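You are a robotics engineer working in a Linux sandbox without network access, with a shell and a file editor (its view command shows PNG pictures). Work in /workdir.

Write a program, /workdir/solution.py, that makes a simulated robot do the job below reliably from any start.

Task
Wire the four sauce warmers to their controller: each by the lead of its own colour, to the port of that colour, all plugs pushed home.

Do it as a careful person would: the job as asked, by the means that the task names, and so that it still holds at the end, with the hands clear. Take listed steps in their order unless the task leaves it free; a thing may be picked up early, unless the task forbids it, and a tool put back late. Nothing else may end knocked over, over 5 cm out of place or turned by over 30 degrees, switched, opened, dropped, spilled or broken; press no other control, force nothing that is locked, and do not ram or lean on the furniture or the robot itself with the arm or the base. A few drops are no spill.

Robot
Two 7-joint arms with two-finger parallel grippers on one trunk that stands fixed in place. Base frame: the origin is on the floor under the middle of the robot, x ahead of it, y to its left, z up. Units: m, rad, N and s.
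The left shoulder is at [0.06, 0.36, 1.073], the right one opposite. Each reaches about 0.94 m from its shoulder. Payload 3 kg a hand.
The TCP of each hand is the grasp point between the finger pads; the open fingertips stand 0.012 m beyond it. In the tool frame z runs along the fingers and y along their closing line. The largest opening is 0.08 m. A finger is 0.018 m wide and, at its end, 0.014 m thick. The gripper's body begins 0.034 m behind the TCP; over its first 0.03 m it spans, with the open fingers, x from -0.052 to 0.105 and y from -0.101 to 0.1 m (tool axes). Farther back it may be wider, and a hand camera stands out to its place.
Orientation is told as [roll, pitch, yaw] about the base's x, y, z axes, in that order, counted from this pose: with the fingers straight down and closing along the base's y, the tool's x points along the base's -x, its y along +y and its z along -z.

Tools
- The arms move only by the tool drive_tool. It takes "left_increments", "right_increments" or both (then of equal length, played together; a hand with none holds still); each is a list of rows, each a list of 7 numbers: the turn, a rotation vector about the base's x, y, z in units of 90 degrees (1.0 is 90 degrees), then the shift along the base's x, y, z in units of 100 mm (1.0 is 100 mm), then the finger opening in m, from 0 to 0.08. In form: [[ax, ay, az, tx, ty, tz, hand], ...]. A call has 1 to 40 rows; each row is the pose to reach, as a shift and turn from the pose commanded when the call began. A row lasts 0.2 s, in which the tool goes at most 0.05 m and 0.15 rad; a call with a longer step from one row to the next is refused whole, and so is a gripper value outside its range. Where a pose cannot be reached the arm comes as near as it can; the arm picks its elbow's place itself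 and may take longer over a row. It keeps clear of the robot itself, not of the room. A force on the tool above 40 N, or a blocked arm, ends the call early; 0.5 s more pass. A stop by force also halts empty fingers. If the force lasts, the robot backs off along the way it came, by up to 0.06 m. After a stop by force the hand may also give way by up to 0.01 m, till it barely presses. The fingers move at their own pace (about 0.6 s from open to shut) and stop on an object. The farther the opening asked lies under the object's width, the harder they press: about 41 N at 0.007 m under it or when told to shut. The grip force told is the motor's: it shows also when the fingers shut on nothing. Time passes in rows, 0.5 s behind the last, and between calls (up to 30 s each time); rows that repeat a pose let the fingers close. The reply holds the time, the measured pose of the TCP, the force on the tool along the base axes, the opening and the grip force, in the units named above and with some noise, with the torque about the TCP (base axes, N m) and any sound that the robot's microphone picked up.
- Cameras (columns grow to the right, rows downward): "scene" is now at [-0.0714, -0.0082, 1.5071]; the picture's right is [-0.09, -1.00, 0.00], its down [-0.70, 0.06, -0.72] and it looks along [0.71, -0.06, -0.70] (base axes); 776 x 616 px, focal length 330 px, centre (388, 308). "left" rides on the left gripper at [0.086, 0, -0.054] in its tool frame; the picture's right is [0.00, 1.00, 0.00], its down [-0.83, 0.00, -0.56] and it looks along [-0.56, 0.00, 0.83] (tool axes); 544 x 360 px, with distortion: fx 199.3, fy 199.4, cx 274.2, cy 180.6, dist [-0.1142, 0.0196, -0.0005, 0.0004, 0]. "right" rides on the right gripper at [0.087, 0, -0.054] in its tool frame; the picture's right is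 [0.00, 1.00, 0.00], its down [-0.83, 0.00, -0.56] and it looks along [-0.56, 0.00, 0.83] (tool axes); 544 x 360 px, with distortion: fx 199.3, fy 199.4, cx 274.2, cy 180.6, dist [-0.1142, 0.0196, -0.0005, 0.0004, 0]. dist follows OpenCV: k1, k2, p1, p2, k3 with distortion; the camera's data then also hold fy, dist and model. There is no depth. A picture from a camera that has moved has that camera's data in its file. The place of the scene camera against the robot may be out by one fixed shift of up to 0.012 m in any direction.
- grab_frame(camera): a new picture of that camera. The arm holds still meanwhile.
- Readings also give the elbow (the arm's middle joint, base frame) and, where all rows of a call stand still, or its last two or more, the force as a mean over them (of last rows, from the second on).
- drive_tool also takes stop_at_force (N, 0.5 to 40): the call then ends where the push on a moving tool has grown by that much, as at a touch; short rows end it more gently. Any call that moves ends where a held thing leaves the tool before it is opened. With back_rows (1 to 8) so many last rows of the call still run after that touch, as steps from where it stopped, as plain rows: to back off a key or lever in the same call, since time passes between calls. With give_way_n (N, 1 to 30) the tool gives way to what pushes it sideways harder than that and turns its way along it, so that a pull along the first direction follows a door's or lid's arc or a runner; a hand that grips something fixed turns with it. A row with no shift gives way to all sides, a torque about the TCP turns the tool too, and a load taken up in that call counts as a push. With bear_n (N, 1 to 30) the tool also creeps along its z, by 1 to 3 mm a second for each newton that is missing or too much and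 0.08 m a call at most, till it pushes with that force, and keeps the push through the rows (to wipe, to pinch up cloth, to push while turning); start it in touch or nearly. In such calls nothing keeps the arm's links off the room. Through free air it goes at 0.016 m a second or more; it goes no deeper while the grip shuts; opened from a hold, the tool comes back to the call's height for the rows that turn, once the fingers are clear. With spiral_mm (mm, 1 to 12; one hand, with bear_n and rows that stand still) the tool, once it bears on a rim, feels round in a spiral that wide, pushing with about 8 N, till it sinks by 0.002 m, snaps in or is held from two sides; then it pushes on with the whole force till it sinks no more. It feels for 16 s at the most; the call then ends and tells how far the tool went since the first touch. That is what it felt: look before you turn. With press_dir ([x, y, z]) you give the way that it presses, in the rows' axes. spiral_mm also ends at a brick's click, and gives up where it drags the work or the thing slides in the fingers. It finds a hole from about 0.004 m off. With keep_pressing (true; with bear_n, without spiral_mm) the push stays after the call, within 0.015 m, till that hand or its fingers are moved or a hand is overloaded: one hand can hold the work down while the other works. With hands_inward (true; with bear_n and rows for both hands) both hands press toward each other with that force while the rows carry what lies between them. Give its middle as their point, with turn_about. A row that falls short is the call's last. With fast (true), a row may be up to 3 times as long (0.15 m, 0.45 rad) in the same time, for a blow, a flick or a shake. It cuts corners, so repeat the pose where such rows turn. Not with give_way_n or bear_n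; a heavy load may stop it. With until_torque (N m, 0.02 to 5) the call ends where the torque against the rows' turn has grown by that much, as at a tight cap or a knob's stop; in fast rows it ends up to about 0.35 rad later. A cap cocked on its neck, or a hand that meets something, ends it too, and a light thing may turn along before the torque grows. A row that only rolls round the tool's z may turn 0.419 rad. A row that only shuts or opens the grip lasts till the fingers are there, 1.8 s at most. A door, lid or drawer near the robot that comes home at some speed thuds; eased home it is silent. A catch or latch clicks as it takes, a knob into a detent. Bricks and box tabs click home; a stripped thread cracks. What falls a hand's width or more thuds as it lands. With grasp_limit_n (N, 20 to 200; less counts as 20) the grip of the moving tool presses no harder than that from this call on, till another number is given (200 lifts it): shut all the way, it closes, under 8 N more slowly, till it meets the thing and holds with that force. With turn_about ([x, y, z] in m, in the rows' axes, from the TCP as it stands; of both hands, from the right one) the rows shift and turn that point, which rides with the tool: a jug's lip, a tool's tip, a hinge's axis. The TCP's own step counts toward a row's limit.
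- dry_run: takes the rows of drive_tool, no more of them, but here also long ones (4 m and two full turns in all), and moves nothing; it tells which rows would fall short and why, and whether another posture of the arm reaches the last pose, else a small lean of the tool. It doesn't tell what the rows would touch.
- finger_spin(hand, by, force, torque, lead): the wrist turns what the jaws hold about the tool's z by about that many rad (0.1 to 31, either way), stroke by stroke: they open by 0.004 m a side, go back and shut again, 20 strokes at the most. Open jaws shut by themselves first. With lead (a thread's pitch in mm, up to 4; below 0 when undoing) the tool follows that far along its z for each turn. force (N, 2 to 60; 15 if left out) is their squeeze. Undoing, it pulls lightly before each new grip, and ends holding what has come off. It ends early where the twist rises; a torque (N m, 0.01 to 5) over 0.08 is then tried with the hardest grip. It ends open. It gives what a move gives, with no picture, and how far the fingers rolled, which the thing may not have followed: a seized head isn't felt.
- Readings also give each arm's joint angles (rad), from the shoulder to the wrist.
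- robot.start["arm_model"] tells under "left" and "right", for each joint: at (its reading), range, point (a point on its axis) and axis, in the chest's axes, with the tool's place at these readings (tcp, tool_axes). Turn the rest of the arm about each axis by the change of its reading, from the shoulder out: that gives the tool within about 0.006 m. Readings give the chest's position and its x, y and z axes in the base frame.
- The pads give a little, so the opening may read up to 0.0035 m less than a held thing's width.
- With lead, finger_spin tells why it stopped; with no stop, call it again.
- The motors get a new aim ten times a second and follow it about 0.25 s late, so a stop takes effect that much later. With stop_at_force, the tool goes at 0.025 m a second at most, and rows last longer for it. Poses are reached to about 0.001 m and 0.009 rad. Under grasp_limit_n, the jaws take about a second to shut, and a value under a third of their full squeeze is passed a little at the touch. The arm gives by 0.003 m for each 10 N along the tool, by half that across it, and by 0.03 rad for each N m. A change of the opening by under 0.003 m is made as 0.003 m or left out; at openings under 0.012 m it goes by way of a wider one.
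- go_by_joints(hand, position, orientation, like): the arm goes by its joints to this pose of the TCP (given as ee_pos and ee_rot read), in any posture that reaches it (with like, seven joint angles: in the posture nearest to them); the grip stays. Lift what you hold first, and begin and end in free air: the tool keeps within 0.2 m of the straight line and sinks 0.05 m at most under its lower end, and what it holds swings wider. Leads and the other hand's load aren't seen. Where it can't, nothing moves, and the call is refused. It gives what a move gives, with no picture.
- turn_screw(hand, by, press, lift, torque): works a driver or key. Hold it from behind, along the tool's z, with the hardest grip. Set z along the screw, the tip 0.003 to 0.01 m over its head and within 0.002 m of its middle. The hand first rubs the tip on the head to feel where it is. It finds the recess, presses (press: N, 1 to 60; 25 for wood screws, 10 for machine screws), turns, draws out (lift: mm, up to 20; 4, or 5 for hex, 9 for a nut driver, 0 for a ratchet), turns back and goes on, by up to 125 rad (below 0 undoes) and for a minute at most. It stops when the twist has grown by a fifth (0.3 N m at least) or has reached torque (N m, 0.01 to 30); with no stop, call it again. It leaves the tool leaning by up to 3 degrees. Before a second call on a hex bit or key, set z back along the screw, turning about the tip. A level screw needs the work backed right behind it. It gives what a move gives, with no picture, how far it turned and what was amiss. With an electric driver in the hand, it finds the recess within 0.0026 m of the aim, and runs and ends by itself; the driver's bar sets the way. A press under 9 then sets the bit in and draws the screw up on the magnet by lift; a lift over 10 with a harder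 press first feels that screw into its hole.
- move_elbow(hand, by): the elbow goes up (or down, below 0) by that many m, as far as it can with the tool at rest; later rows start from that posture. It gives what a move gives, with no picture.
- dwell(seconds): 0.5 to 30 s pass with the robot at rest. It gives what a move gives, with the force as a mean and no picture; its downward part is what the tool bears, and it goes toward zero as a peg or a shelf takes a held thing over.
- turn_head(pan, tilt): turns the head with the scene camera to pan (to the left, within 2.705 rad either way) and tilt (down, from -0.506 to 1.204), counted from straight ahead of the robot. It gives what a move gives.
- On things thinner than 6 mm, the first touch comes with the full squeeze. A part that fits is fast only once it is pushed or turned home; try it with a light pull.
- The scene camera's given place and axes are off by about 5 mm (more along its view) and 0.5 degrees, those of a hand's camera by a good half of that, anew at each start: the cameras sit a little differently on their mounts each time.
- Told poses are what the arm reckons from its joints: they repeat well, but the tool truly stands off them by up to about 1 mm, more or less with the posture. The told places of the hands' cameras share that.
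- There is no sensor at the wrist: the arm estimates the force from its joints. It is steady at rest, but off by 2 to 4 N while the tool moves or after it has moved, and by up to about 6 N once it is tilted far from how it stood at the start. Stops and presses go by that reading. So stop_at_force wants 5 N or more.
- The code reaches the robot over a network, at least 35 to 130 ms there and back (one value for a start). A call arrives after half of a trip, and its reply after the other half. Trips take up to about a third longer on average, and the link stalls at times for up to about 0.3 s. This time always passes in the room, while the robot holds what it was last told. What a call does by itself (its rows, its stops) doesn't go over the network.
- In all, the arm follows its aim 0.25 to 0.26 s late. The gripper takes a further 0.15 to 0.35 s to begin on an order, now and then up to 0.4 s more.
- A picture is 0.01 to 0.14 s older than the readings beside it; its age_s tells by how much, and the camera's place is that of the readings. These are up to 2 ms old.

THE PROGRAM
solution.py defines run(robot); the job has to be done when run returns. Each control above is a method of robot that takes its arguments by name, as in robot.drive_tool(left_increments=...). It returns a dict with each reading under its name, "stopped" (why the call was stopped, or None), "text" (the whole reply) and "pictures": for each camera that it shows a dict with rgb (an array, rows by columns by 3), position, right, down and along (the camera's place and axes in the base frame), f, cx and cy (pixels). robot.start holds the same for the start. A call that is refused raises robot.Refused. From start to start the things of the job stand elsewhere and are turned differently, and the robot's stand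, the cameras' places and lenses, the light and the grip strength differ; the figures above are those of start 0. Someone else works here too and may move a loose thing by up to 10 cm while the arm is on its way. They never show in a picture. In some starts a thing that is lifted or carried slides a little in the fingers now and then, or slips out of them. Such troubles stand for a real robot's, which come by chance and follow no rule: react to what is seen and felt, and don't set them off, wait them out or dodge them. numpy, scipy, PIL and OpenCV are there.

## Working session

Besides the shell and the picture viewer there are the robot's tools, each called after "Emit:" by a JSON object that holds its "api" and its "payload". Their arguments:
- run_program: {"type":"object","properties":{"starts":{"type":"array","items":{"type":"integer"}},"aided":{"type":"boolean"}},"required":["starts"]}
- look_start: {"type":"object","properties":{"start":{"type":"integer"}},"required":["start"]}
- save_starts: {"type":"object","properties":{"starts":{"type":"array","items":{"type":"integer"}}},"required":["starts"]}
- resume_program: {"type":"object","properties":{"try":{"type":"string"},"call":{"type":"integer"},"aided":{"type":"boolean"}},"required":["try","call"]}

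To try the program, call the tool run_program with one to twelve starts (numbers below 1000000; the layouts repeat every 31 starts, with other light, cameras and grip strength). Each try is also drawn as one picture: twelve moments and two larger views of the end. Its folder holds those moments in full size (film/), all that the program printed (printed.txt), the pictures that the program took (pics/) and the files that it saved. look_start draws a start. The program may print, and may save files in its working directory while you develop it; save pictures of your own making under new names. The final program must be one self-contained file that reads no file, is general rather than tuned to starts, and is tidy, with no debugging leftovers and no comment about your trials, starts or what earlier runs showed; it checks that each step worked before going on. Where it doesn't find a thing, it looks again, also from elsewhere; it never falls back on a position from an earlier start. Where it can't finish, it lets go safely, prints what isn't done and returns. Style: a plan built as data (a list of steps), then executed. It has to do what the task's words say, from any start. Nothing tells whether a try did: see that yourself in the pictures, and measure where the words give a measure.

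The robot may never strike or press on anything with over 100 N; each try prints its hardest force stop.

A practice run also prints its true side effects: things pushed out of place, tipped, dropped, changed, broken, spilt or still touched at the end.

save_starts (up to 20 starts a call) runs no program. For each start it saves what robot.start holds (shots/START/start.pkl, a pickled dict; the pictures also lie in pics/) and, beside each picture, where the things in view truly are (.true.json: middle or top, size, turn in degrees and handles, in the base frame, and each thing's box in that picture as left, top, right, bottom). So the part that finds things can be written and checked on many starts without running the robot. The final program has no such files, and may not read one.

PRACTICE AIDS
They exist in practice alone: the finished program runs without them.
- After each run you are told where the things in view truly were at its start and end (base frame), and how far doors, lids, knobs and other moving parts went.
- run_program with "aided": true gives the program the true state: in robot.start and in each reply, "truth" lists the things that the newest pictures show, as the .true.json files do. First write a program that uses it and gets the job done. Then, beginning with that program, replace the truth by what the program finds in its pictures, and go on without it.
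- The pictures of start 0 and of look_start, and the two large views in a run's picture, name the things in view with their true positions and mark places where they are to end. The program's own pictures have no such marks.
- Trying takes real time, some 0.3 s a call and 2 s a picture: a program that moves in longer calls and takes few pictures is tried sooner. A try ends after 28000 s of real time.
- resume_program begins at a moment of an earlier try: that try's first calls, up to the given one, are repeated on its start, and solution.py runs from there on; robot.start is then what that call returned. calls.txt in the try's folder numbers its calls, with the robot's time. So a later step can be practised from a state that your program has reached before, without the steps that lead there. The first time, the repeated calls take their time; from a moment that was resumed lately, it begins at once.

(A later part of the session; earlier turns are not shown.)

```bash
cd /workdir; ls; ls dev; cat dev/build.sh; wc -l dev/p*.py
```

```text
__pycache__
dev
pics
runs
shots
solution.py
start0
a.png
b.png
base.py
build.sh
e1.py
e2.py
e3.py
e4.py
e5.py
e6.py
e_aside.py
e_conn.py
e_over.py
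e_push.py
e_res.py
e_ring.py
e_tmp.py
ed.py
geo.py
held.pkl
held_new.pkl
layouts.pkl
ls_truth.py
m0.png
m1.png
m2.png
m3.png
mk.sh
mont.py
mounts.pkl
notes.sh
p0_head.py
p1_vision.py
p2_plugs.py
p3_space.py
p4_arm.py
p5_bench.py
p6_job.py
seq.py
t1.py
t2.py
t3.py
t4.py
t5.py
t6.py
t7.py
t8.py
t_aside.py
t_bench.py
t_common.py
t_held_data.py
t_held_show.py
t_hold.py
t_layouts.py
t_moves.py
t_pics.py
t_push.py
t_replay.py
t_runs.py
t_seat.py
t_slip.py
t_stat.py
t_tags.py
t_tmp.py
t_top.py
t_trace.py
top.py
v1
v2
v3
v3t
v4
x_log.py
x_tail.py
#!/bin/bash
cd /workdir/dev
P="p0_head.py p1_vision.py p2_plugs.py p3_space.py p4_arm.py p5_bench.py p6_job.py"
if [ "$1" = final ]; then cat $P | grep -v '^ *note(' > ../solution.py; else cat $P x_log.py x_tail.py $2 > ../solution.py; fi
cd ..; python3 -m py_compile solution.py; python3 -m pyflakes solution.py 2>/dev/null; wc -l solution.py
   125 dev/p0_head.py
   428 dev/p1_vision.py
   177 dev/p2_plugs.py
   171 dev/p3_space.py
   161 dev/p4_arm.py
   327 dev/p5_bench.py
   666 dev/p6_job.py
  2055 total
```

```bash
cd /workdir/dev; cat p6_job.py
```

```text
# ---------------------------------------------------------------- the job

class Job:
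    """The robot's skills. Each checks what it did and raises Trouble if it went wrong."""

    def __init__(self, robot):
        self.arms = [Arm(robot, hand) for hand in HANDS]
        self.bench = Bench()
        self.tries = collections.Counter()      # of each means, since a plug was last picked up
        self.cleared = collections.Counter()    # tries at moving plugs out of the way of each socket
        self.relaid = collections.Counter()     # times that each socket's plug was laid down for a better hold
        self.pressed = collections.Counter()    # tries at pressing each socket's plug home
        self.watched = None                     # the point last looked at closely
        self.surveyed = False                   # nothing was touched since the last survey

    # -------- getting about

    def overhead(self, pose):
        return pose.at_height(max(pose.position[2], self.bench.table_z + TRAVEL_HEIGHT))

    def rise(self, arm):
        """Go straight up, clear of the boxes."""
        top = self.overhead(arm.pose)
        if top.position[2] > arm.pose.position[2] + 0.01:
            arm.haul(top) if arm.hold else arm.go(top, 0.025)

    def cross(self, arm, goal, opening=None):
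        """Go with an empty hand to over a pose, above the boxes' heads."""
        self.rise(arm)
        if opening is not None:
            arm.asked_opening = opening
        arm.go(self.overhead(goal))

    def travel(self, arm, goal, opening=None):
        """The same, with the other arm out of the way."""
        self.stand_clear(arm)
        self.cross(arm, goal, opening)

    def carry_to(self, arm, goal):
        """Bring the held plug over a pose, low down and round the fronts of the boxes."""
        bench, goal = self.bench, arm.unwound(goal)
        for back in np.arange(0.0, 0.2, 0.02):
            track = np.linspace(arm.pose.position, goal.shifted(-back).position, 20)[3:-2]
            track[:, 2] = bench.table_z
            if bench.from_boxes(track).min() > 0.015:
                break
        for corner in [goal.shifted(-back), goal] if back else [goal]:
            for height in CARRY_HEIGHTS:
                first, last = (pose.at_height(bench.table_z + height) for pose in (arm.pose, corner))
                if bench.room(first.steps_to(last, 0.015), 2 * PLUG_HALF_WIDTH) > 0.009:
                    break
            note('carry', height, back)
            arm.haul(first)
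            arm.haul(last)

    def descend(self, arm, goal):
        if np.linalg.norm(goal.position - arm.pose.position) > 0.003 and arm.feel(goal) > 0.004:
            raise Trouble(f"the {arm.hand} hand met something on its way down")

    def park(self, arm):
        rest = Pose(self.bench.at_height((0.47, 0.42 * arm.side), 0.27), 0.0, 0.0)
        if np.linalg.norm(arm.pose.position - rest.position) > 0.02:
            self.cross(arm, rest)
            arm.straighten()

    def stand_clear(self, working=None):
        for arm in self.arms:
            if arm is not working:
                self.park(arm)

    # -------- looking

    def overlook(self, arm, shift=(0.0, 0.0, 0.0)):
        """Bring a hand high over its half of the table."""
        place = self.bench.at_height((0.6, 0.2), 0.24) + shift
        self.cross(arm, Pose(place * [1, arm.side, 1], 0.0, 0.0), 0.08)

    def calibrate(self):
        """Learn each hand camera's colour cast and its true place on the tool."""
        for arm in self.arms:
            for shift in VANTAGE_SHIFTS:
                self.overlook(arm, shift)
                arm.go(replace(arm.pose, tilt=-0.3))
                views = [arm.look()]
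                arm.grip(0.035)
                views.append(arm.look())
                mount = calibrate_mount(views)
                if mount is not None:
                    arm.eye.mount = mount
                    break
            self.overlook(arm)
            arm.eye.cast = measure_cast(arm.look(), self.bench.table_z)

    def survey(self, colour=None):
        """Find the boxes and the loose plugs; looks from elsewhere while a box or a plug of the colour is missing."""
        bench, views = self.bench, []

        def complete():
            return colour is None or len(bench.plugs_of(colour)) == bench.loose_count(colour)

        if self.surveyed and colour and complete():
            return
        self.watched = None
        for round_, shift in enumerate(VANTAGE_SHIFTS):
            for arm in sorted(self.arms, key=lambda arm: abs(arm.pose.position[1])):
                self.overlook(arm, shift)
                views.append(arm.look())
            for name in (CONTROLLER, *COLOURS):
                bench.update_box(name, views[-2:], (0.6, 1.05, -0.65, 0.65), 0.005)
            if len(bench.boxes) > len(COLOURS):
                bench.edge = bench.edge or find_table_edge(views, bench.table_z)
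                bench.update_plugs(views)
                self.surveyed = True
                if round_ > 0 or complete():
                    return
        raise Trouble("not all the boxes were found")

    def feel_table(self):
        """Measure the table's height with a light touch on a bare spot."""
        bench = self.bench
        middle = Plug(None, bench.boxes[CONTROLLER].origin - [0.12, 0, 0], 0.0)
        for place in bench.free_places(middle, lambda place: place.yaw == 0):
            pose = Pose(bench.at_height(place.origin, 0.0), 0.0)
            if bench.room([pose.shifted(up=0.014)], 0.0) > 0.015:
                arm = max(self.arms, key=lambda arm: arm.spare_reach(pose))
                self.travel(arm, pose, 0.0)
                arm.touch(pose, 0.025)
                bench.table_z = np.clip(carry(arm.pose.place, finger_points(0.0))[:, 2].min(),
                                        BENCH_HEIGHT - 0.012, BENCH_HEIGHT + 0.012)
                self.surveyed = False
                return

    def look_closely(self, point):
        """Look straight down on the things round a point, unless that was just done."""
        if self.watched is None or np.linalg.norm(point - self.watched) > 0.06:
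            pose = self.overhead(Pose(point, 0.0, 0.0).shifted(0.03))
            arm = max(self.arms, key=lambda arm: arm.spare_reach(pose))
            self.travel(arm, arm.within_reach(pose), 0.08)
            self.bench.update_near(arm.look(), point)
            self.watched = point

    def look_under_edge(self, colour):
        """Where a plug of this colour hangs in front of the table; None if none does."""
        bench, views = self.bench, []
        for arm in self.arms:
            poses = [Pose(bench.at_edge(y * arm.side), 0.0, 0.0).shifted(-0.17, up=0.03) for y in (0.1, 0.3)]
            self.travel(arm, poses[0], 0.08)
            for pose in poses:
                arm.go(pose)
                views.append(arm.look())
            self.rise(arm)
        return find_hanging(views, colour, bench.at_edge(0.0) - [0.01, 0.0, 0.2], [0.06, 0.65, 0.2], 0.005)

    def inspect(self, socket):
        """Look at a socket from near by and note whether its plug is home."""
        bench = self.bench
        for _ in range(3):
            plug = bench.plug_at(socket)
            pose = Pose(bench.at_height(plug.origin, 0.125), plug.yaw, 0.1).shifted(-0.03)
            if bench.room([pose], 0.08) < 0.02:
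                pose = self.overhead(pose)
            arm = min(self.serving(socket), key=lambda arm: np.linalg.norm(arm.pose.position - pose.position))
            self.travel(arm, pose, 0.08)
            self.descend(arm, pose)
            view = arm.look()
            if bench.update_box(socket.box, [view], around(plug.origin, 0.13)):
                gap = measure_seat([view], bench.boxes[socket.box], socket.colour)
                note('seat', socket, gap, socket in bench.felt_home)
                allowed = 0.0055 if socket in bench.felt_home else 0.0025
                (bench.filled.discard if gap is None else bench.filled.add)(socket)
                (bench.home.add if gap is not None and gap < allowed else bench.home.discard)(socket)
                return
            self.survey()
        raise Trouble(f"{socket} isn't in sight")

    # -------- taking hold

    def cheapest(self, options, arms, preferred=()):
        """Of (cost, pose, detail) options the best that an arm can reach, as (cost, arm, pose, detail)."""
        ranked = [(cost + (arm not in preferred) + 10 * max(0.0, 0.03 - arm.spare_reach(pose)), arm, pose, detail)
                  for (cost, pose, detail), arm in itertools.product(options, arms)
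                  if min(arm.spare_reach(pose), arm.spare_reach(self.overhead(pose))) > 0.003]
        out_of_reach = set()
        for option in sorted(ranked, key=lambda option: option[0]):
            _, arm, pose, _ = option
            posture = arm, round(wrap(pose.yaw) / 0.5), pose.tilt
            if posture not in out_of_reach:
                self.stand_clear(arm)
                if arm.can_follow([self.overhead(pose), pose]):
                    return option
                out_of_reach.add(posture)
        return None

    def take(self, plug, takers):
        """Pick up a plug and return the arm. One that can't be had yet is worked into the open instead."""
        bench, tries = self.bench, self.tries
        self.look_closely(plug.origin)
        near = [other for other in bench.loose
                if other.colour == plug.colour and np.linalg.norm(other.origin - plug.origin) < 0.025]
        if not near:
            raise Trouble(f"the {plug.colour} plug isn't where it seemed to be")
        plug = near[0]
        penalties = {kind: 2.0 * tries[kind] for kind in ("direct", "sliding")}
        options = [(cost, grasp.pose(plug), grasp) for cost, grasp in bench.grasps_for(plug, penalties)]
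        choice = self.cheapest(options, self.arms, takers)
        note('take', plug, *((choice[0], choice[1].hand, choice[3]) if choice else ()))
        if choice and choice[0] < 3.8 + 2 * tries["towing"] + 2 * tries["raking"]:
            _, arm, _, grasp = choice
            tries[grasp.kind] += 1
            self.pick_up(arm, plug, grasp)
            tries.clear()
            return arm
        tries["direct"] = tries["sliding"] = 0
        if bench.from_boxes(plug.origin) < 0.07 and tries["raking"] <= tries["towing"]:
            tries["raking"] += 1
            self.rake(plug)
        else:
            tries["towing"] += 1
            self.draw_out(bench.trace(plug), plug.origin, PLUG_TAIL)
        return None

    def pick_up(self, arm, plug, grasp):
        """Take a plug by the sides of its body."""
        bench = self.bench
        hover = grasp.pose(plug).shifted(up=0.04)
        self.travel(arm, hover, grasp.opening)
        self.descend(arm, hover)
        seen, agreeing = fit_plug([bench.views[-1], arm.look()], plug, [0.003, 0.003, 0.002, 0.15, 0.08])
        note('hover', seen, agreeing)
        if agreeing < 0.4 or np.linalg.norm((seen.origin - plug.origin)[:2]) > 0.006:
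            raise Trouble(f"the {plug.colour} plug isn't where it was")
        raised = max(0.0, seen.origin[2] - bench.table_z - PLUG_HALF_WIDTH - 0.0015)
        plug = replace(seen, origin=bench.at_height(seen.origin, PLUG_HALF_WIDTH + raised))
        entry = grasp.entry_pose(plug)
        arm.haul(entry.shifted(up=0.04)) if grasp.entry else arm.go(entry.shifted(up=0.025), 0.01)
        if arm.feel(entry, enough=0.006) > 0.006:
            raise Trouble(f"the fingers met something beside the {plug.colour} plug")
        if grasp.entry:
            arm.feel(grasp.pose(plug).at_height(arm.pose.position[2] + 0.0005))
        arm.grip(0.0)
        if not 0.0105 < arm.opening < 0.0135:
            note('opening', arm.opening)
            arm.grip(grasp.opening)
            raise Trouble(f"the fingers didn't shut on the {plug.colour} plug")
        offset = turned("ZX", [arm.pose.yaw, arm.pose.roll]).T @ (plug.origin - arm.pose.position)
        arm.hold = Hold(plug.colour, offset * [1, 0, 1], grasp.tilt, grasp.backward, sure=not grasp.entry)
        note('hold', arm.hold.offset * 1000, arm.opening)
        bench.loose = bench.others(plug)
        bench.views = [view.without([plug_corners(plug)]) for view in bench.views]
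        if grasp.entry:
            arm.haul(entry.at_height(arm.pose.position[2] + 0.003))

    def put_down(self, arm, takers, course=(), margin=0.03, suits=lambda place: True):
        """Lay the held plug on a free place off a lead's course, a margin within the reach of a taker."""
        bench, hold = self.bench, arm.hold

        def in_reach(place):
            return (suits(place) and arm.spare_reach(hold.pose(place)) > 0.01
                    and max(taker.spare_reach(Grasp().pose(place)) for taker in takers) > margin)

        for place in bench.free_places(hold.plug(arm.pose), in_reach, course):
            pose = hold.pose(place)
            if (bench.room([pose, Grasp().pose(place)], FINGER_GAP) > 0.008
                    and bench.room_from_loose([pose, Grasp().pose(place)], FINGER_GAP, place) > 0.005):
                note('put', place, bench.exposure(place, course), bench.clutter(place))
                self.carry_to(arm, pose)
                if arm.feel(pose, 6.0, 0.006) > 0.015:
                    raise Trouble(f"the {hold.colour} plug didn't get down to the table")
                return self.let_go(arm)
        raise Trouble(f"there is no free place for the {hold.colour} plug")

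    def let_go(self, arm):
        arm.grip(FINGER_GAP)
        arm.hold = None
        arm.go(arm.pose.shifted(up=0.03), 0.01)

    def draw_out(self, spots, end, beyond):
        """Pinch a lead at one of its spots and tow it just over the table, so that its plug comes into the open.

        The spots lead back to the end, where the plug lies or the lead gets out of sight;
        beyond is the length of lead from the first spot on.
        """
        bench = self.bench
        choice = self.cheapest(bench.pinches_for(spots), self.arms)
        if choice is None:
            raise Trouble("there is no room to pinch the lead")
        _, arm, pinch, index = choice
        lifted = pinch.shifted(up=TOW_HEIGHT)
        goals = bench.tow_goals(lifted, end, beyond + TRACE_STEP * index, spots[0].colour)
        goal = next((goal for goal in goals if arm.spare_reach(goal) > 0.01), None)
        note('tow', choice[0], arm.hand, pinch, index, goal)
        if goal is None:
            raise Trouble(f"there is no room to draw the {spots[0].colour} lead out")
        self.travel(arm, pinch, FINGER_GAP)
        if not arm.touch(pinch, 0.005):
            raise Trouble("the fingers met something beside the lead")
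        arm.nudge(0.0007 * UP)
        arm.grip(0.0)
        note('pinched', arm.opening, arm.pose.position * 1000)
        try:
            if not 0.001 < arm.opening < 0.0045:
                raise Trouble("the fingers didn't shut on the lead")
< truncated lines 305-359 >
...arm.haul(start.shifted(up=0.015))
        corners = [self.overhead(replace(start, position=start.position + share * shift)) for share in (1, 0.75, 0.5, 0.25, 0)]
        corner = next((pose for pose in corners if bench.room(arm.pose.steps_to(pose, 0.01), 2 * PLUG_HALF_WIDTH) > 0.003),
                      corners[-1])
        note('pull', start, corner, corners[0], length)
        arm.haul(corner)
        arm.haul(corners[0].at_height(bench.table_z + max(length, TRAVEL_HEIGHT)))
        arm.haul(self.overhead(start.shifted(0.04)))

    def rake(self, plug):
        """Draw a plug a little toward the robot with shut fingers."""
        pose = self.bench.rake_for(plug)
        arm = max(self.arms, key=lambda arm: arm.spare_reach(pose))
        note('rake', pose, self.bench.room([pose], 0.0))
        if self.bench.room([pose], 0.0) < 0:
            raise Trouble(f"there is no room behind the {plug.colour} plug")
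        self.travel(arm, pose, 0.0)
        if arm.feel(pose, enough=0.006) > 0.006:
            raise Trouble(f"the fingers didn't get behind the {plug.colour} plug")
        arm.feel(arm.pose.shifted(-0.035), 10.0)
        arm.go(arm.pose.shifted(0.004), 0.01)

    # -------- plugging in

    def serving(self, socket):
        """The arms that reach a socket."""
        pose = plain_hold(socket.colour).pose(self.bench.plug_at(socket))
        arms = sorted(self.arms, key=lambda arm: -arm.spare_reach(pose))
        return arms[:1] + [arm for arm in arms[1:] if arm.spare_reach(pose) > 0.015]

    def fits(self, arm, socket):
        """Whether the arm can plug in as it holds the plug now."""
        hold = arm.hold
        if hold.backward or not hold.sure or arm not in self.serving(socket):
            return False
        room, roll, _ = self.bench.approach_for(socket, hold)
        best_room, best_roll, _ = self.bench.approach_for(socket, plain_hold(hold.colour))
        return (room > min(0.002, best_room - 0.002) and abs(roll) < abs(best_roll) + 0.25
                and arm.spare_reach(hold.pose(self.bench.plug_at(socket), roll)) > 0.005)

    def line_up(self, arm, socket):
        """Bring the held plug in front of a socket, measuring both on the way. Returns the roll."""
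        bench = self.bench
        for _ in range(4):
            _, roll, gap = bench.approach_for(socket, arm.hold)
            aim = bench.plug_at(socket, gap)
            pose = arm.hold.pose(aim, roll).shifted(up=0.055)
            self.carry_to(arm, pose)
            self.descend(arm, pose)
            view = arm.look().without([plug_corners(arm.hold.plug(arm.pose))])
            if not bench.update_box(socket.box, [view]):
                note('box not seen from 55')
                self.rise(arm)
                bench.update_box(socket.box, [arm.look()], around(bench.boxes[socket.box].origin, 0.13))
            elif np.linalg.norm(bench.plug_at(socket, gap).origin - aim.origin) < 0.008:
                bench.update_boxes_near(view, aim.origin)
                self.descend(arm, arm.hold.pose(bench.plug_at(socket, gap), roll))
                self.check_hold(arm)
                return roll
        raise Trouble(f"{socket} isn't in sight")

    def check_hold(self, arm):
        """See how the plug sits in the fingers now."""
        hold = arm.hold
        slip = measure_slip(arm.look(), hold)
        note('slip', slip, arm.opening)
        if slip is None or abs(slip) > 0.006 or arm.opening < 0.009:
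            raise Trouble(f"the {hold.colour} plug isn't properly in the fingers")
        arm.hold = replace(hold, offset=hold.offset + UP * (slip - np.clip(slip / 2, -0.0007, 0.0007)))

    def twists(self, arm, hold, socket):
        """How far the hand has room to roll about the plug in a socket, one way and the other."""
        def has_room(angle):
            pose = hold.pose(self.bench.plug_at(socket), arm.pose.roll + angle)
            return self.bench.room([pose], 2 * PLUG_HALF_WIDTH, socket) > 0.0 and arm.spare_reach(pose) > 0.0

        low, high = (max([angles[0], *itertools.takewhile(has_room, angles)], key=abs)
                     for angles in np.outer([-TWIST, TWIST], np.arange(1, 9) / 8))
        low = max(low, min(-TWIST / 2, high - TWIST))
        return low, min(high, low + TWIST)

    def push(self, arm, hold, socket, depth, firmly):
        """Work a plug into a socket from a depth, giving way sideways. Tells whether the pin went in.

        Twisted to and fro, the pin slides in under less force than would shift the box.
        """
        axes = turned("z", self.bench.plug_at(socket).yaw)
        start, idle = arm.pose.position - depth * axes[:, 0], arm.force
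        twists = self.twists(arm, hold, socket)
        note('   twists', np.array(twists) * 100)
        force, stalls, since_snap = np.zeros(3), 0, 0
        self.bench.felt_home.discard(socket)
        for _ in range(24):
            at_rim = depth < 0.002
            wanted = 8.0 if at_rim and not firmly else 11.0 + 2 * stalls
            shift = axes @ [np.clip((wanted + force[0]) / STIFFNESS, 0.0, 0.002),
                            *(force[1:] - np.clip(force[1:], -2.5, 2.5)) / (2 * STIFFNESS)]
            pressing = force[0] < -4 or not at_rim
            reply = arm.twist(hold, shift, twists) if pressing else arm.nudge(shift)
            progress = (arm.pose.position - start) @ axes[:, 0] - depth
            depth, force = depth + progress, (arm.force - idle) @ axes
            stalls = stalls + 1 if pressing and progress < 0.0004 else 0
            since_snap += "snap" in reply["text"] or since_snap > 0
            note('   push %.1f' % (depth * 1000), force, 'snap' if 'snap' in reply["text"] else '', '%.1f' % (1000 * (arm.pose.position - start)[2]))
            if reply["stopped"] or since_snap > 2 or stalls > (1 if at_rim else 3) or depth > PIN_LENGTH + 0.007:
                break
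        if since_snap:
            self.bench.felt_home.add(socket)
        if not reply["stopped"]:
            arm.nudge(axes[:, 0] * min(force[0], 0.0) / STIFFNESS)
        return depth > 0.002 or since_snap > 0

    def plug_in(self, arm, socket):
        """Push the held plug home, trying a little higher and lower if it meets the rim."""
        bench = self.bench
        roll = self.line_up(arm, socket)
        aim = bench.plug_at(socket, PIN_LENGTH + 0.003)
        for up, firmly in ((0.0, False), (-0.003, False), (0.003, False), (0.0, True), (-0.006, False), (0.006, False)):
            pose = arm.hold.pose(aim, roll).shifted(up=up)
            arm.go(pose.shifted(-0.002).at_height(arm.pose.position[2]), 0.004)
            arm.go(pose, 0.003)
            depth = (arm.pose.position - pose.position) @ heading(aim.yaw) - 0.003
            note('probe', up, turned('z', -aim.yaw) @ (arm.pose.position - pose.position) * 1000)
            if self.push(arm, arm.hold, socket, depth, firmly):
                self.let_go(arm)
                bench.filled.add(socket)
                return self.inspect(socket)
        arm.go(arm.pose.shifted(-0.008), 0.004)
        raise Trouble(f"the plug doesn't go into {socket}")

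    def press_home(self, socket):
        """Take hold of a plug that stands out of its socket, and push it in."""
        bench, arm, hold = self.bench, self.serving(socket)[0], plain_hold(socket.colour)
        self.pressed[socket] += 1
        _, roll, _ = bench.approach_for(socket, hold)
        pose = hold.pose(bench.plug_at(socket, 0.005), roll)
        self.travel(arm, pose, FINGER_GAP)
        self.descend(arm, pose)
        arm.grip(0.0)
        if arm.opening > 0.009:
            self.push(arm, hold, socket, PIN_LENGTH - 0.005, True)
        self.let_go(arm)
        self.inspect(socket)

    # -------- deciding what to do next

    def fetch(self, socket):
        """Do one thing that brings a plug of its colour nearer to a socket."""
        bench = self.bench
        self.survey(socket.colour)
        for rough in bench.plugs_for(socket):
            self.look_closely(rough.origin)
            if bench.plugs_for(socket):
                break
        else:
            return self.retrieve(socket)
        plug, *others = bench.plugs_for(socket)
        if self.tries["towing"] % 3 == 2:       # this plug is hard to get at
            self.tries["towing"] += 1
            if not others:
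                return self.uncover(socket)
            plug = others[0]
        blockers = [other for other in bench.others(plug)
                    if bench.from_edge(other.origin) > -0.005 and bench.in_the_way(socket, plug, other)]
        note('fetch', socket, plug, *others, '| way', *blockers)
        if blockers and self.cleared[socket] < 4 and not self.tries["towing"]:
            self.cleared[socket] += 1
            takers = self.serving(socket.partner) if blockers[0].colour == socket.colour else self.arms
            if arm := self.take(blockers[0], self.arms):
                self.put_down(arm, takers, bench.course(socket, plug),
                              suits=lambda place: not bench.in_the_way(socket, plug, place))
            return
        arm = self.take(plug, self.serving(socket))
        if arm and self.fits(arm, socket):
            self.plug_in(arm, socket)
        elif arm:
            self.relaid[socket] += 1
            self.put_down(arm, self.serving(socket), margin=0.03 * min(self.relaid[socket], 3))

    def retrieve(self, socket):
        """Get a plug back that hangs over the table's edge."""
        bench = self.bench
        point = self.look_under_edge(socket.colour)
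        note('hanging', Plug(socket.colour, point, 0) if point is not None else None)
        if point is None:
            return self.uncover(socket)
        anchor = bench.plug_at(socket.partner).origin
        self.put_down(self.take_hanging(socket.colour, point), self.serving(socket), suits=lambda place: (
            socket.partner not in bench.filled or 0.18 < np.linalg.norm(place.origin - anchor) < 0.4))

    def uncover(self, socket):
        """Follow a lead from its seated plug, and draw the other one out by it."""
        bench = self.bench

        def trace():
            spots = bench.trace(bench.plug_at(socket.partner), LEAD_LENGTH - 0.03)
            spots = itertools.takewhile(lambda spot: bench.from_edge(spot.origin) > 0, spots)
            return [replace(spot, yaw=wrap(spot.yaw + math.pi)) for spot in spots][::-1]

        if socket.partner in bench.filled and len(trace()) > 10:
            self.look_closely(trace()[10].origin)
            if (spots := trace()) and (self.tries["towing"] or not bench.plugs_for(socket)):
                return self.draw_out(spots, spots[0].origin, LEAD_LENGTH + PLUG_TAIL - TRACE_STEP * len(spots))
        if not bench.plugs_for(socket):
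            raise Trouble(f"found no loose {socket.colour} plug")

    def recover(self):
        """Free the hands after trouble."""
        for arm in self.arms:
            if arm.hold and arm.opening > 0.009:
                with contextlib.suppress(Trouble):
                    self.put_down(arm, self.arms)
            if arm.hold and arm.opening > 0.009:
                with contextlib.suppress(Trouble):
                    arm.feel(arm.pose.at_height(self.bench.table_z + 0.016), 6.0)
            if arm.hold:
                self.let_go(arm)

    @contextlib.contextmanager
    def attempt(self):
        """One try at something; after trouble the hands are freed for the next."""
        try:
            yield
        except Trouble as trouble:
            note('TROUBLE', trouble)
            self.recover()
        finally:
            self.surveyed = False

    # -------- the steps of the plan

    def set_aside(self, colour):
        """Get a lead out to the nearer end of the table, so that the others aren't laid over it."""
        bench, side = self.bench, 0
        for _ in range(6):
            self.survey(colour)
            plugs = bench.plugs_of(colour)
            side = side or np.sign(sum(bench.from_middle(plug.origin - 0.15 * heading(plug.yaw)) for plug in plugs))
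            inner = [plug for plug in plugs if side * bench.from_middle(plug.origin) < ASIDE]
            note('set aside', *plugs)
            if not inner:
                return
            arm = max(self.arms, key=lambda arm: arm.side * side)
            with self.attempt():
                far = max(inner, key=lambda plug: bench.from_edge(plug.origin))
                self.carry_aside(far, arm, 0.11 if len(inner) > 1 else 0.17)

    def free_lead(self, colour):
        """If a lead runs under a box, get it out."""
        bench = self.bench
        for _ in range(3):
            self.survey(colour)
            places = bench.pinned(colour)
            note('pinned', *itertools.chain(*places))
            if not places:
                return
            _, plug, point = places[0]
            with self.attempt():
                if arm := self.take(plug, self.arms):
                    self.pull_out(arm, point, min(LEAD_LENGTH + 0.04 - places[-1][0], 0.4))
                    return self.put_down(arm, self.arms)

    def wire(self, colour):
        self.survey(colour)
        for socket in self.bench.sockets_for(colour):
            self.connect(socket)

    def connect(self, socket):
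        """Get a plug of its colour home in a socket."""
        bench = self.bench
        self.tries.clear()
        for _ in range(12):
            if socket in bench.home or socket in bench.filled and self.pressed[socket] >= 3:
                break
            with self.attempt():
                self.press_home(socket) if socket in bench.filled else self.fetch(socket)
        if socket not in bench.home:
            raise Trouble(f"no plug is home in {socket}")


def wiring_plan(job):
    """The steps. The leads of the warmers on the left wait at the table's ends while the others are wired;
    on each side the inner warmer comes first. At last each socket is checked once more."""
    bench = job.bench
    place = {colour: bench.from_middle(bench.boxes[colour].origin) for colour in COLOURS}
    colours = sorted(COLOURS, key=lambda colour: (place[colour] > 0, abs(place[colour])))
    sockets = [Socket(box, colour) for colour in colours for box in (CONTROLLER, colour)]
    return ([(job.set_aside, colour) for colour in colours if place[colour] > 0]
            + [(action, colour) for colour in colours for action in (job.free_lead, job.wire)]
            + [(action, socket) for socket in sockets for action in (job.inspect, job.connect)])


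def execute(plan):
    for action, *arguments in plan:
        try:
            note('STEP', action.__name__, *arguments)
            action(*arguments)
        except Trouble as trouble:
            print("Trouble:", trouble)


def run(robot):
    job = Job(robot)
    execute([(job.calibrate,), (job.survey,), (job.feel_table,)])
    note('table', job.bench.table_z)
    execute(wiring_plan(job))
    execute([(job.stand_clear,)])
    print("home:", len(job.bench.home))
```

```bash
cd /workdir/dev; sed -n 300,365p p6_job.py; cat e_res.py e_conn.py x_tail.py notes.sh
```

```text
        arm.grip(0.0)
        note('pinched', arm.opening, arm.pose.position * 1000)
        try:
            if not 0.001 < arm.opening < 0.0045:
                raise Trouble("the fingers didn't shut on the lead")
            arm.haul(lifted)
            arm.haul(goal)
            arm.feel(goal.at_height(pinch.position[2] + 0.004))
        finally:
            self.let_go(arm)

    def take_hanging(self, colour, point):
        """Reach for a plug that hangs in front of the table, and bring it up. Returns the arm."""
        before = Pose(point, 0.0, REACHING_TILT).shifted(-0.09)
        choice = self.cheapest([(0.0, before, None)], self.arms)
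        if choice is None:
            raise Trouble(f"the hanging {colour} plug is out of reach")
        arm, views = choice[1], []
        self.travel(arm, before, 0.08)
        for left in (0.045, -0.045, 0.0):
            arm.go(before.shifted(left=left), 0.03)
            views.append(arm.look())
        point = find_hanging(views, colour, point, [0.04] * 3, 0.002)
        note('hanging near', Plug(colour, point, 0) if point is not None else None, arm.hand)
        if point is None:
            raise Trouble(f"the hanging {colour} plug isn't where it seemed to be")
        before = Pose(point - 0.002 * before.place[:3, 2], 0.0, REACHING_TILT).shifted(-0.07)
        try:
            arm.go(before, 0.02)
            arm.feel(before.shifted(0.07))
            arm.grip(0.0)
            note('caught', arm.opening)
            if arm.opening < 0.009:
                arm.grip(0.08)
                raise Trouble(f"the fingers missed the hanging {colour} plug")
            arm.hold = Hold(colour, -FINGERTIP * UP, 0.0, backward=True, sure=False)
        finally:
            arm.go(before.shifted(up=0.04 if arm.hold else 0.0), 0.01)
        arm.haul(self.overhead(before))
        arm.haul(replace(self.overhead(before), tilt=0.0))
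        return arm

    def carry_aside(self, plug, arm, lane):
        """Carry a plug, pin first, to the arm's end of the table, so far in from the edge."""
        bench, side = self.bench, arm.side
        if taker := self.take(plug, [arm]):
            taker.haul(self.overhead(taker.pose))
            self.put_down(taker, [arm], suits=lambda place: taker is not arm or (
                side * bench.from_middle(place.origin) > TABLE_END - 0.09 and side * place.yaw > 1.2
                and bench.from_edge(place.origin) > lane))

    def pull_out(self, arm, point, length):
        """Free a held lead from under a box. Drawn straight up, it doesn't drag the box along."""
        bench, start = self.bench, arm.pose
        box = min(bench.boxes.values(), key=lambda box: distance_from_box(box, point))
        away = (point - footprint(box).mean(0)) * [1, 1, 0]
        tail = arm.hold.plug(start).origin - PLUG_TAIL * heading(arm.hold.plug(start).yaw)
        shift = (point + 0.03 * away / np.linalg.norm(away) - tail) * [1, 1, 0]
        arm.hold = replace(arm.hold, sure=False)
        arm.haul(start.shifted(up=0.015))
        corners = [self.overhead(replace(start, position=start.position + share * shift)) for share in (1, 0.75, 0.5, 0.25, 0)]
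        corner = next((pose for pose in corners if bench.room(arm.pose.steps_to(pose, 0.01), 2 * PLUG_HALF_WIDTH) > 0.003),
                      corners[-1])
        note('pull', start, corner, corners[0], length)
        arm.haul(corner)
        arm.haul(corners[0].at_height(bench.table_z + max(length, TRAVEL_HEIGHT)))

def resumed_job(spy):
    start = dict(spy.start); start['pictures'] = {}
    for h in HANDS:
        rep = spy.grab_frame(camera=h); pics = {**start['pictures'], **rep['pictures']}; start.update(rep); start['pictures'] = pics
    spy.start = start; spy.last.update(start)
    job = Job(spy); b = job.bench
    for arm in job.arms: job.rise(arm)
    job.stand_clear(); job.calibrate(); job.survey(); job.surveyed = False
    T = [t for h in HANDS for t in spy.grab_frame(camera=h)['truth']]
    b.filled = {s for c in COLOURS for s in (Socket(CONTROLLER, c), Socket(c, c))
                if any(t['name'] == c + ' plug' and np.linalg.norm(t['centre'] - b.plug_at(s).origin) < 0.012 for t in T)}
    b.home = set(b.filled); b.felt_home = set(b.filled); log('filled', *map(str, b.filled))
    return job

def _run(spy):
    job = resumed_job(spy); b = job.bench
    execute([(job.connect, s.partner) for s in list(b.filled) if s.partner not in b.filled] + [(job.stand_clear,)])
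    print('home', len(b.home))
MAX_TROUBLES, MAX_CLOCK = 6, 1500
class Abort(Exception): pass
def _fmt(a):
    if isinstance(a, Plug): return f"{a.colour}{np.round(a.origin*1000,1)} y{math.degrees(a.yaw):.0f} p{math.degrees(a.pitch):.1f}"
    if isinstance(a, Box): return f"{np.round(a.origin*1000,1)} y{math.degrees(a.yaw):.1f}"
    if isinstance(a, Pose): return f"P{np.round(a.position*1000)} y{math.degrees(a.yaw):.0f} t{a.tilt:.2f} r{a.roll:.2f}"
    if isinstance(a, Grasp): return f"G(a{a.along*1000:.0f} u{a.turn:.2f} t{a.tilt:.2f} r{a.roll:.2f} c{a.clearance*1000:.0f} e{a.entry*1000:.0f})"
    if isinstance(a, np.ndarray): return str(np.round(a, 1))
    if isinstance(a, float): return f"{a:.4f}"
    return str(a)
def note(*a):
    log(*map(_fmt, a), '@%d p%d' % (_SPY.calls, _SPY.n) if not a[0].startswith('  ') else '')
    if a[0] == 'TROUBLE':
        _SPY.troubles += 1
        if _SPY.troubles > MAX_TROUBLES: raise Abort('troubles')
    if a[0] in ('fetch', 'STEP') and _SPY.last['clock'] > MAX_CLOCK: raise Abort('clock')
    if _SPY.truth:
        for x in a:
            if isinstance(x, Plug) and x.origin[2] > .2 and a[0] in ('hover', 'hanging', 'hanging near'):
                P = tplugs(_SPY, x.colour)
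                if P: log('      err', np.round((x.origin - min(P, key=lambda p: np.linalg.norm(p - x.origin))) * 1000, 1)); break
_run = run
def run(robot):
    global _SPY
    _SPY = Spy(robot); _SPY.troubles = 0
    try: _run(_SPY)
    except Abort as e: print('abort', e)
    except Exception:
        import traceback; log(traceback.format_exc()); print(traceback.format_exc()[-400:])
#!/bin/bash
# notes.sh run [regex-to-drop]
grep -v "^  #" /workdir/runs/$1/log.txt | grep -v "^   " | grep -Ev "^(box|carry|hover|hold|probe|slip|STEP (cal|surv|feel)|table${2:+|$2})" | sed -E 's/ 747\.[0-9]\]/]/g; s/ p-?[0-9]+\.[0-9]//g; s/\.[0-9] / /g; s/\.[0-9]\]/]/g; s/  +/ /g; s/\[ /[/g' | cut -c1-190
```

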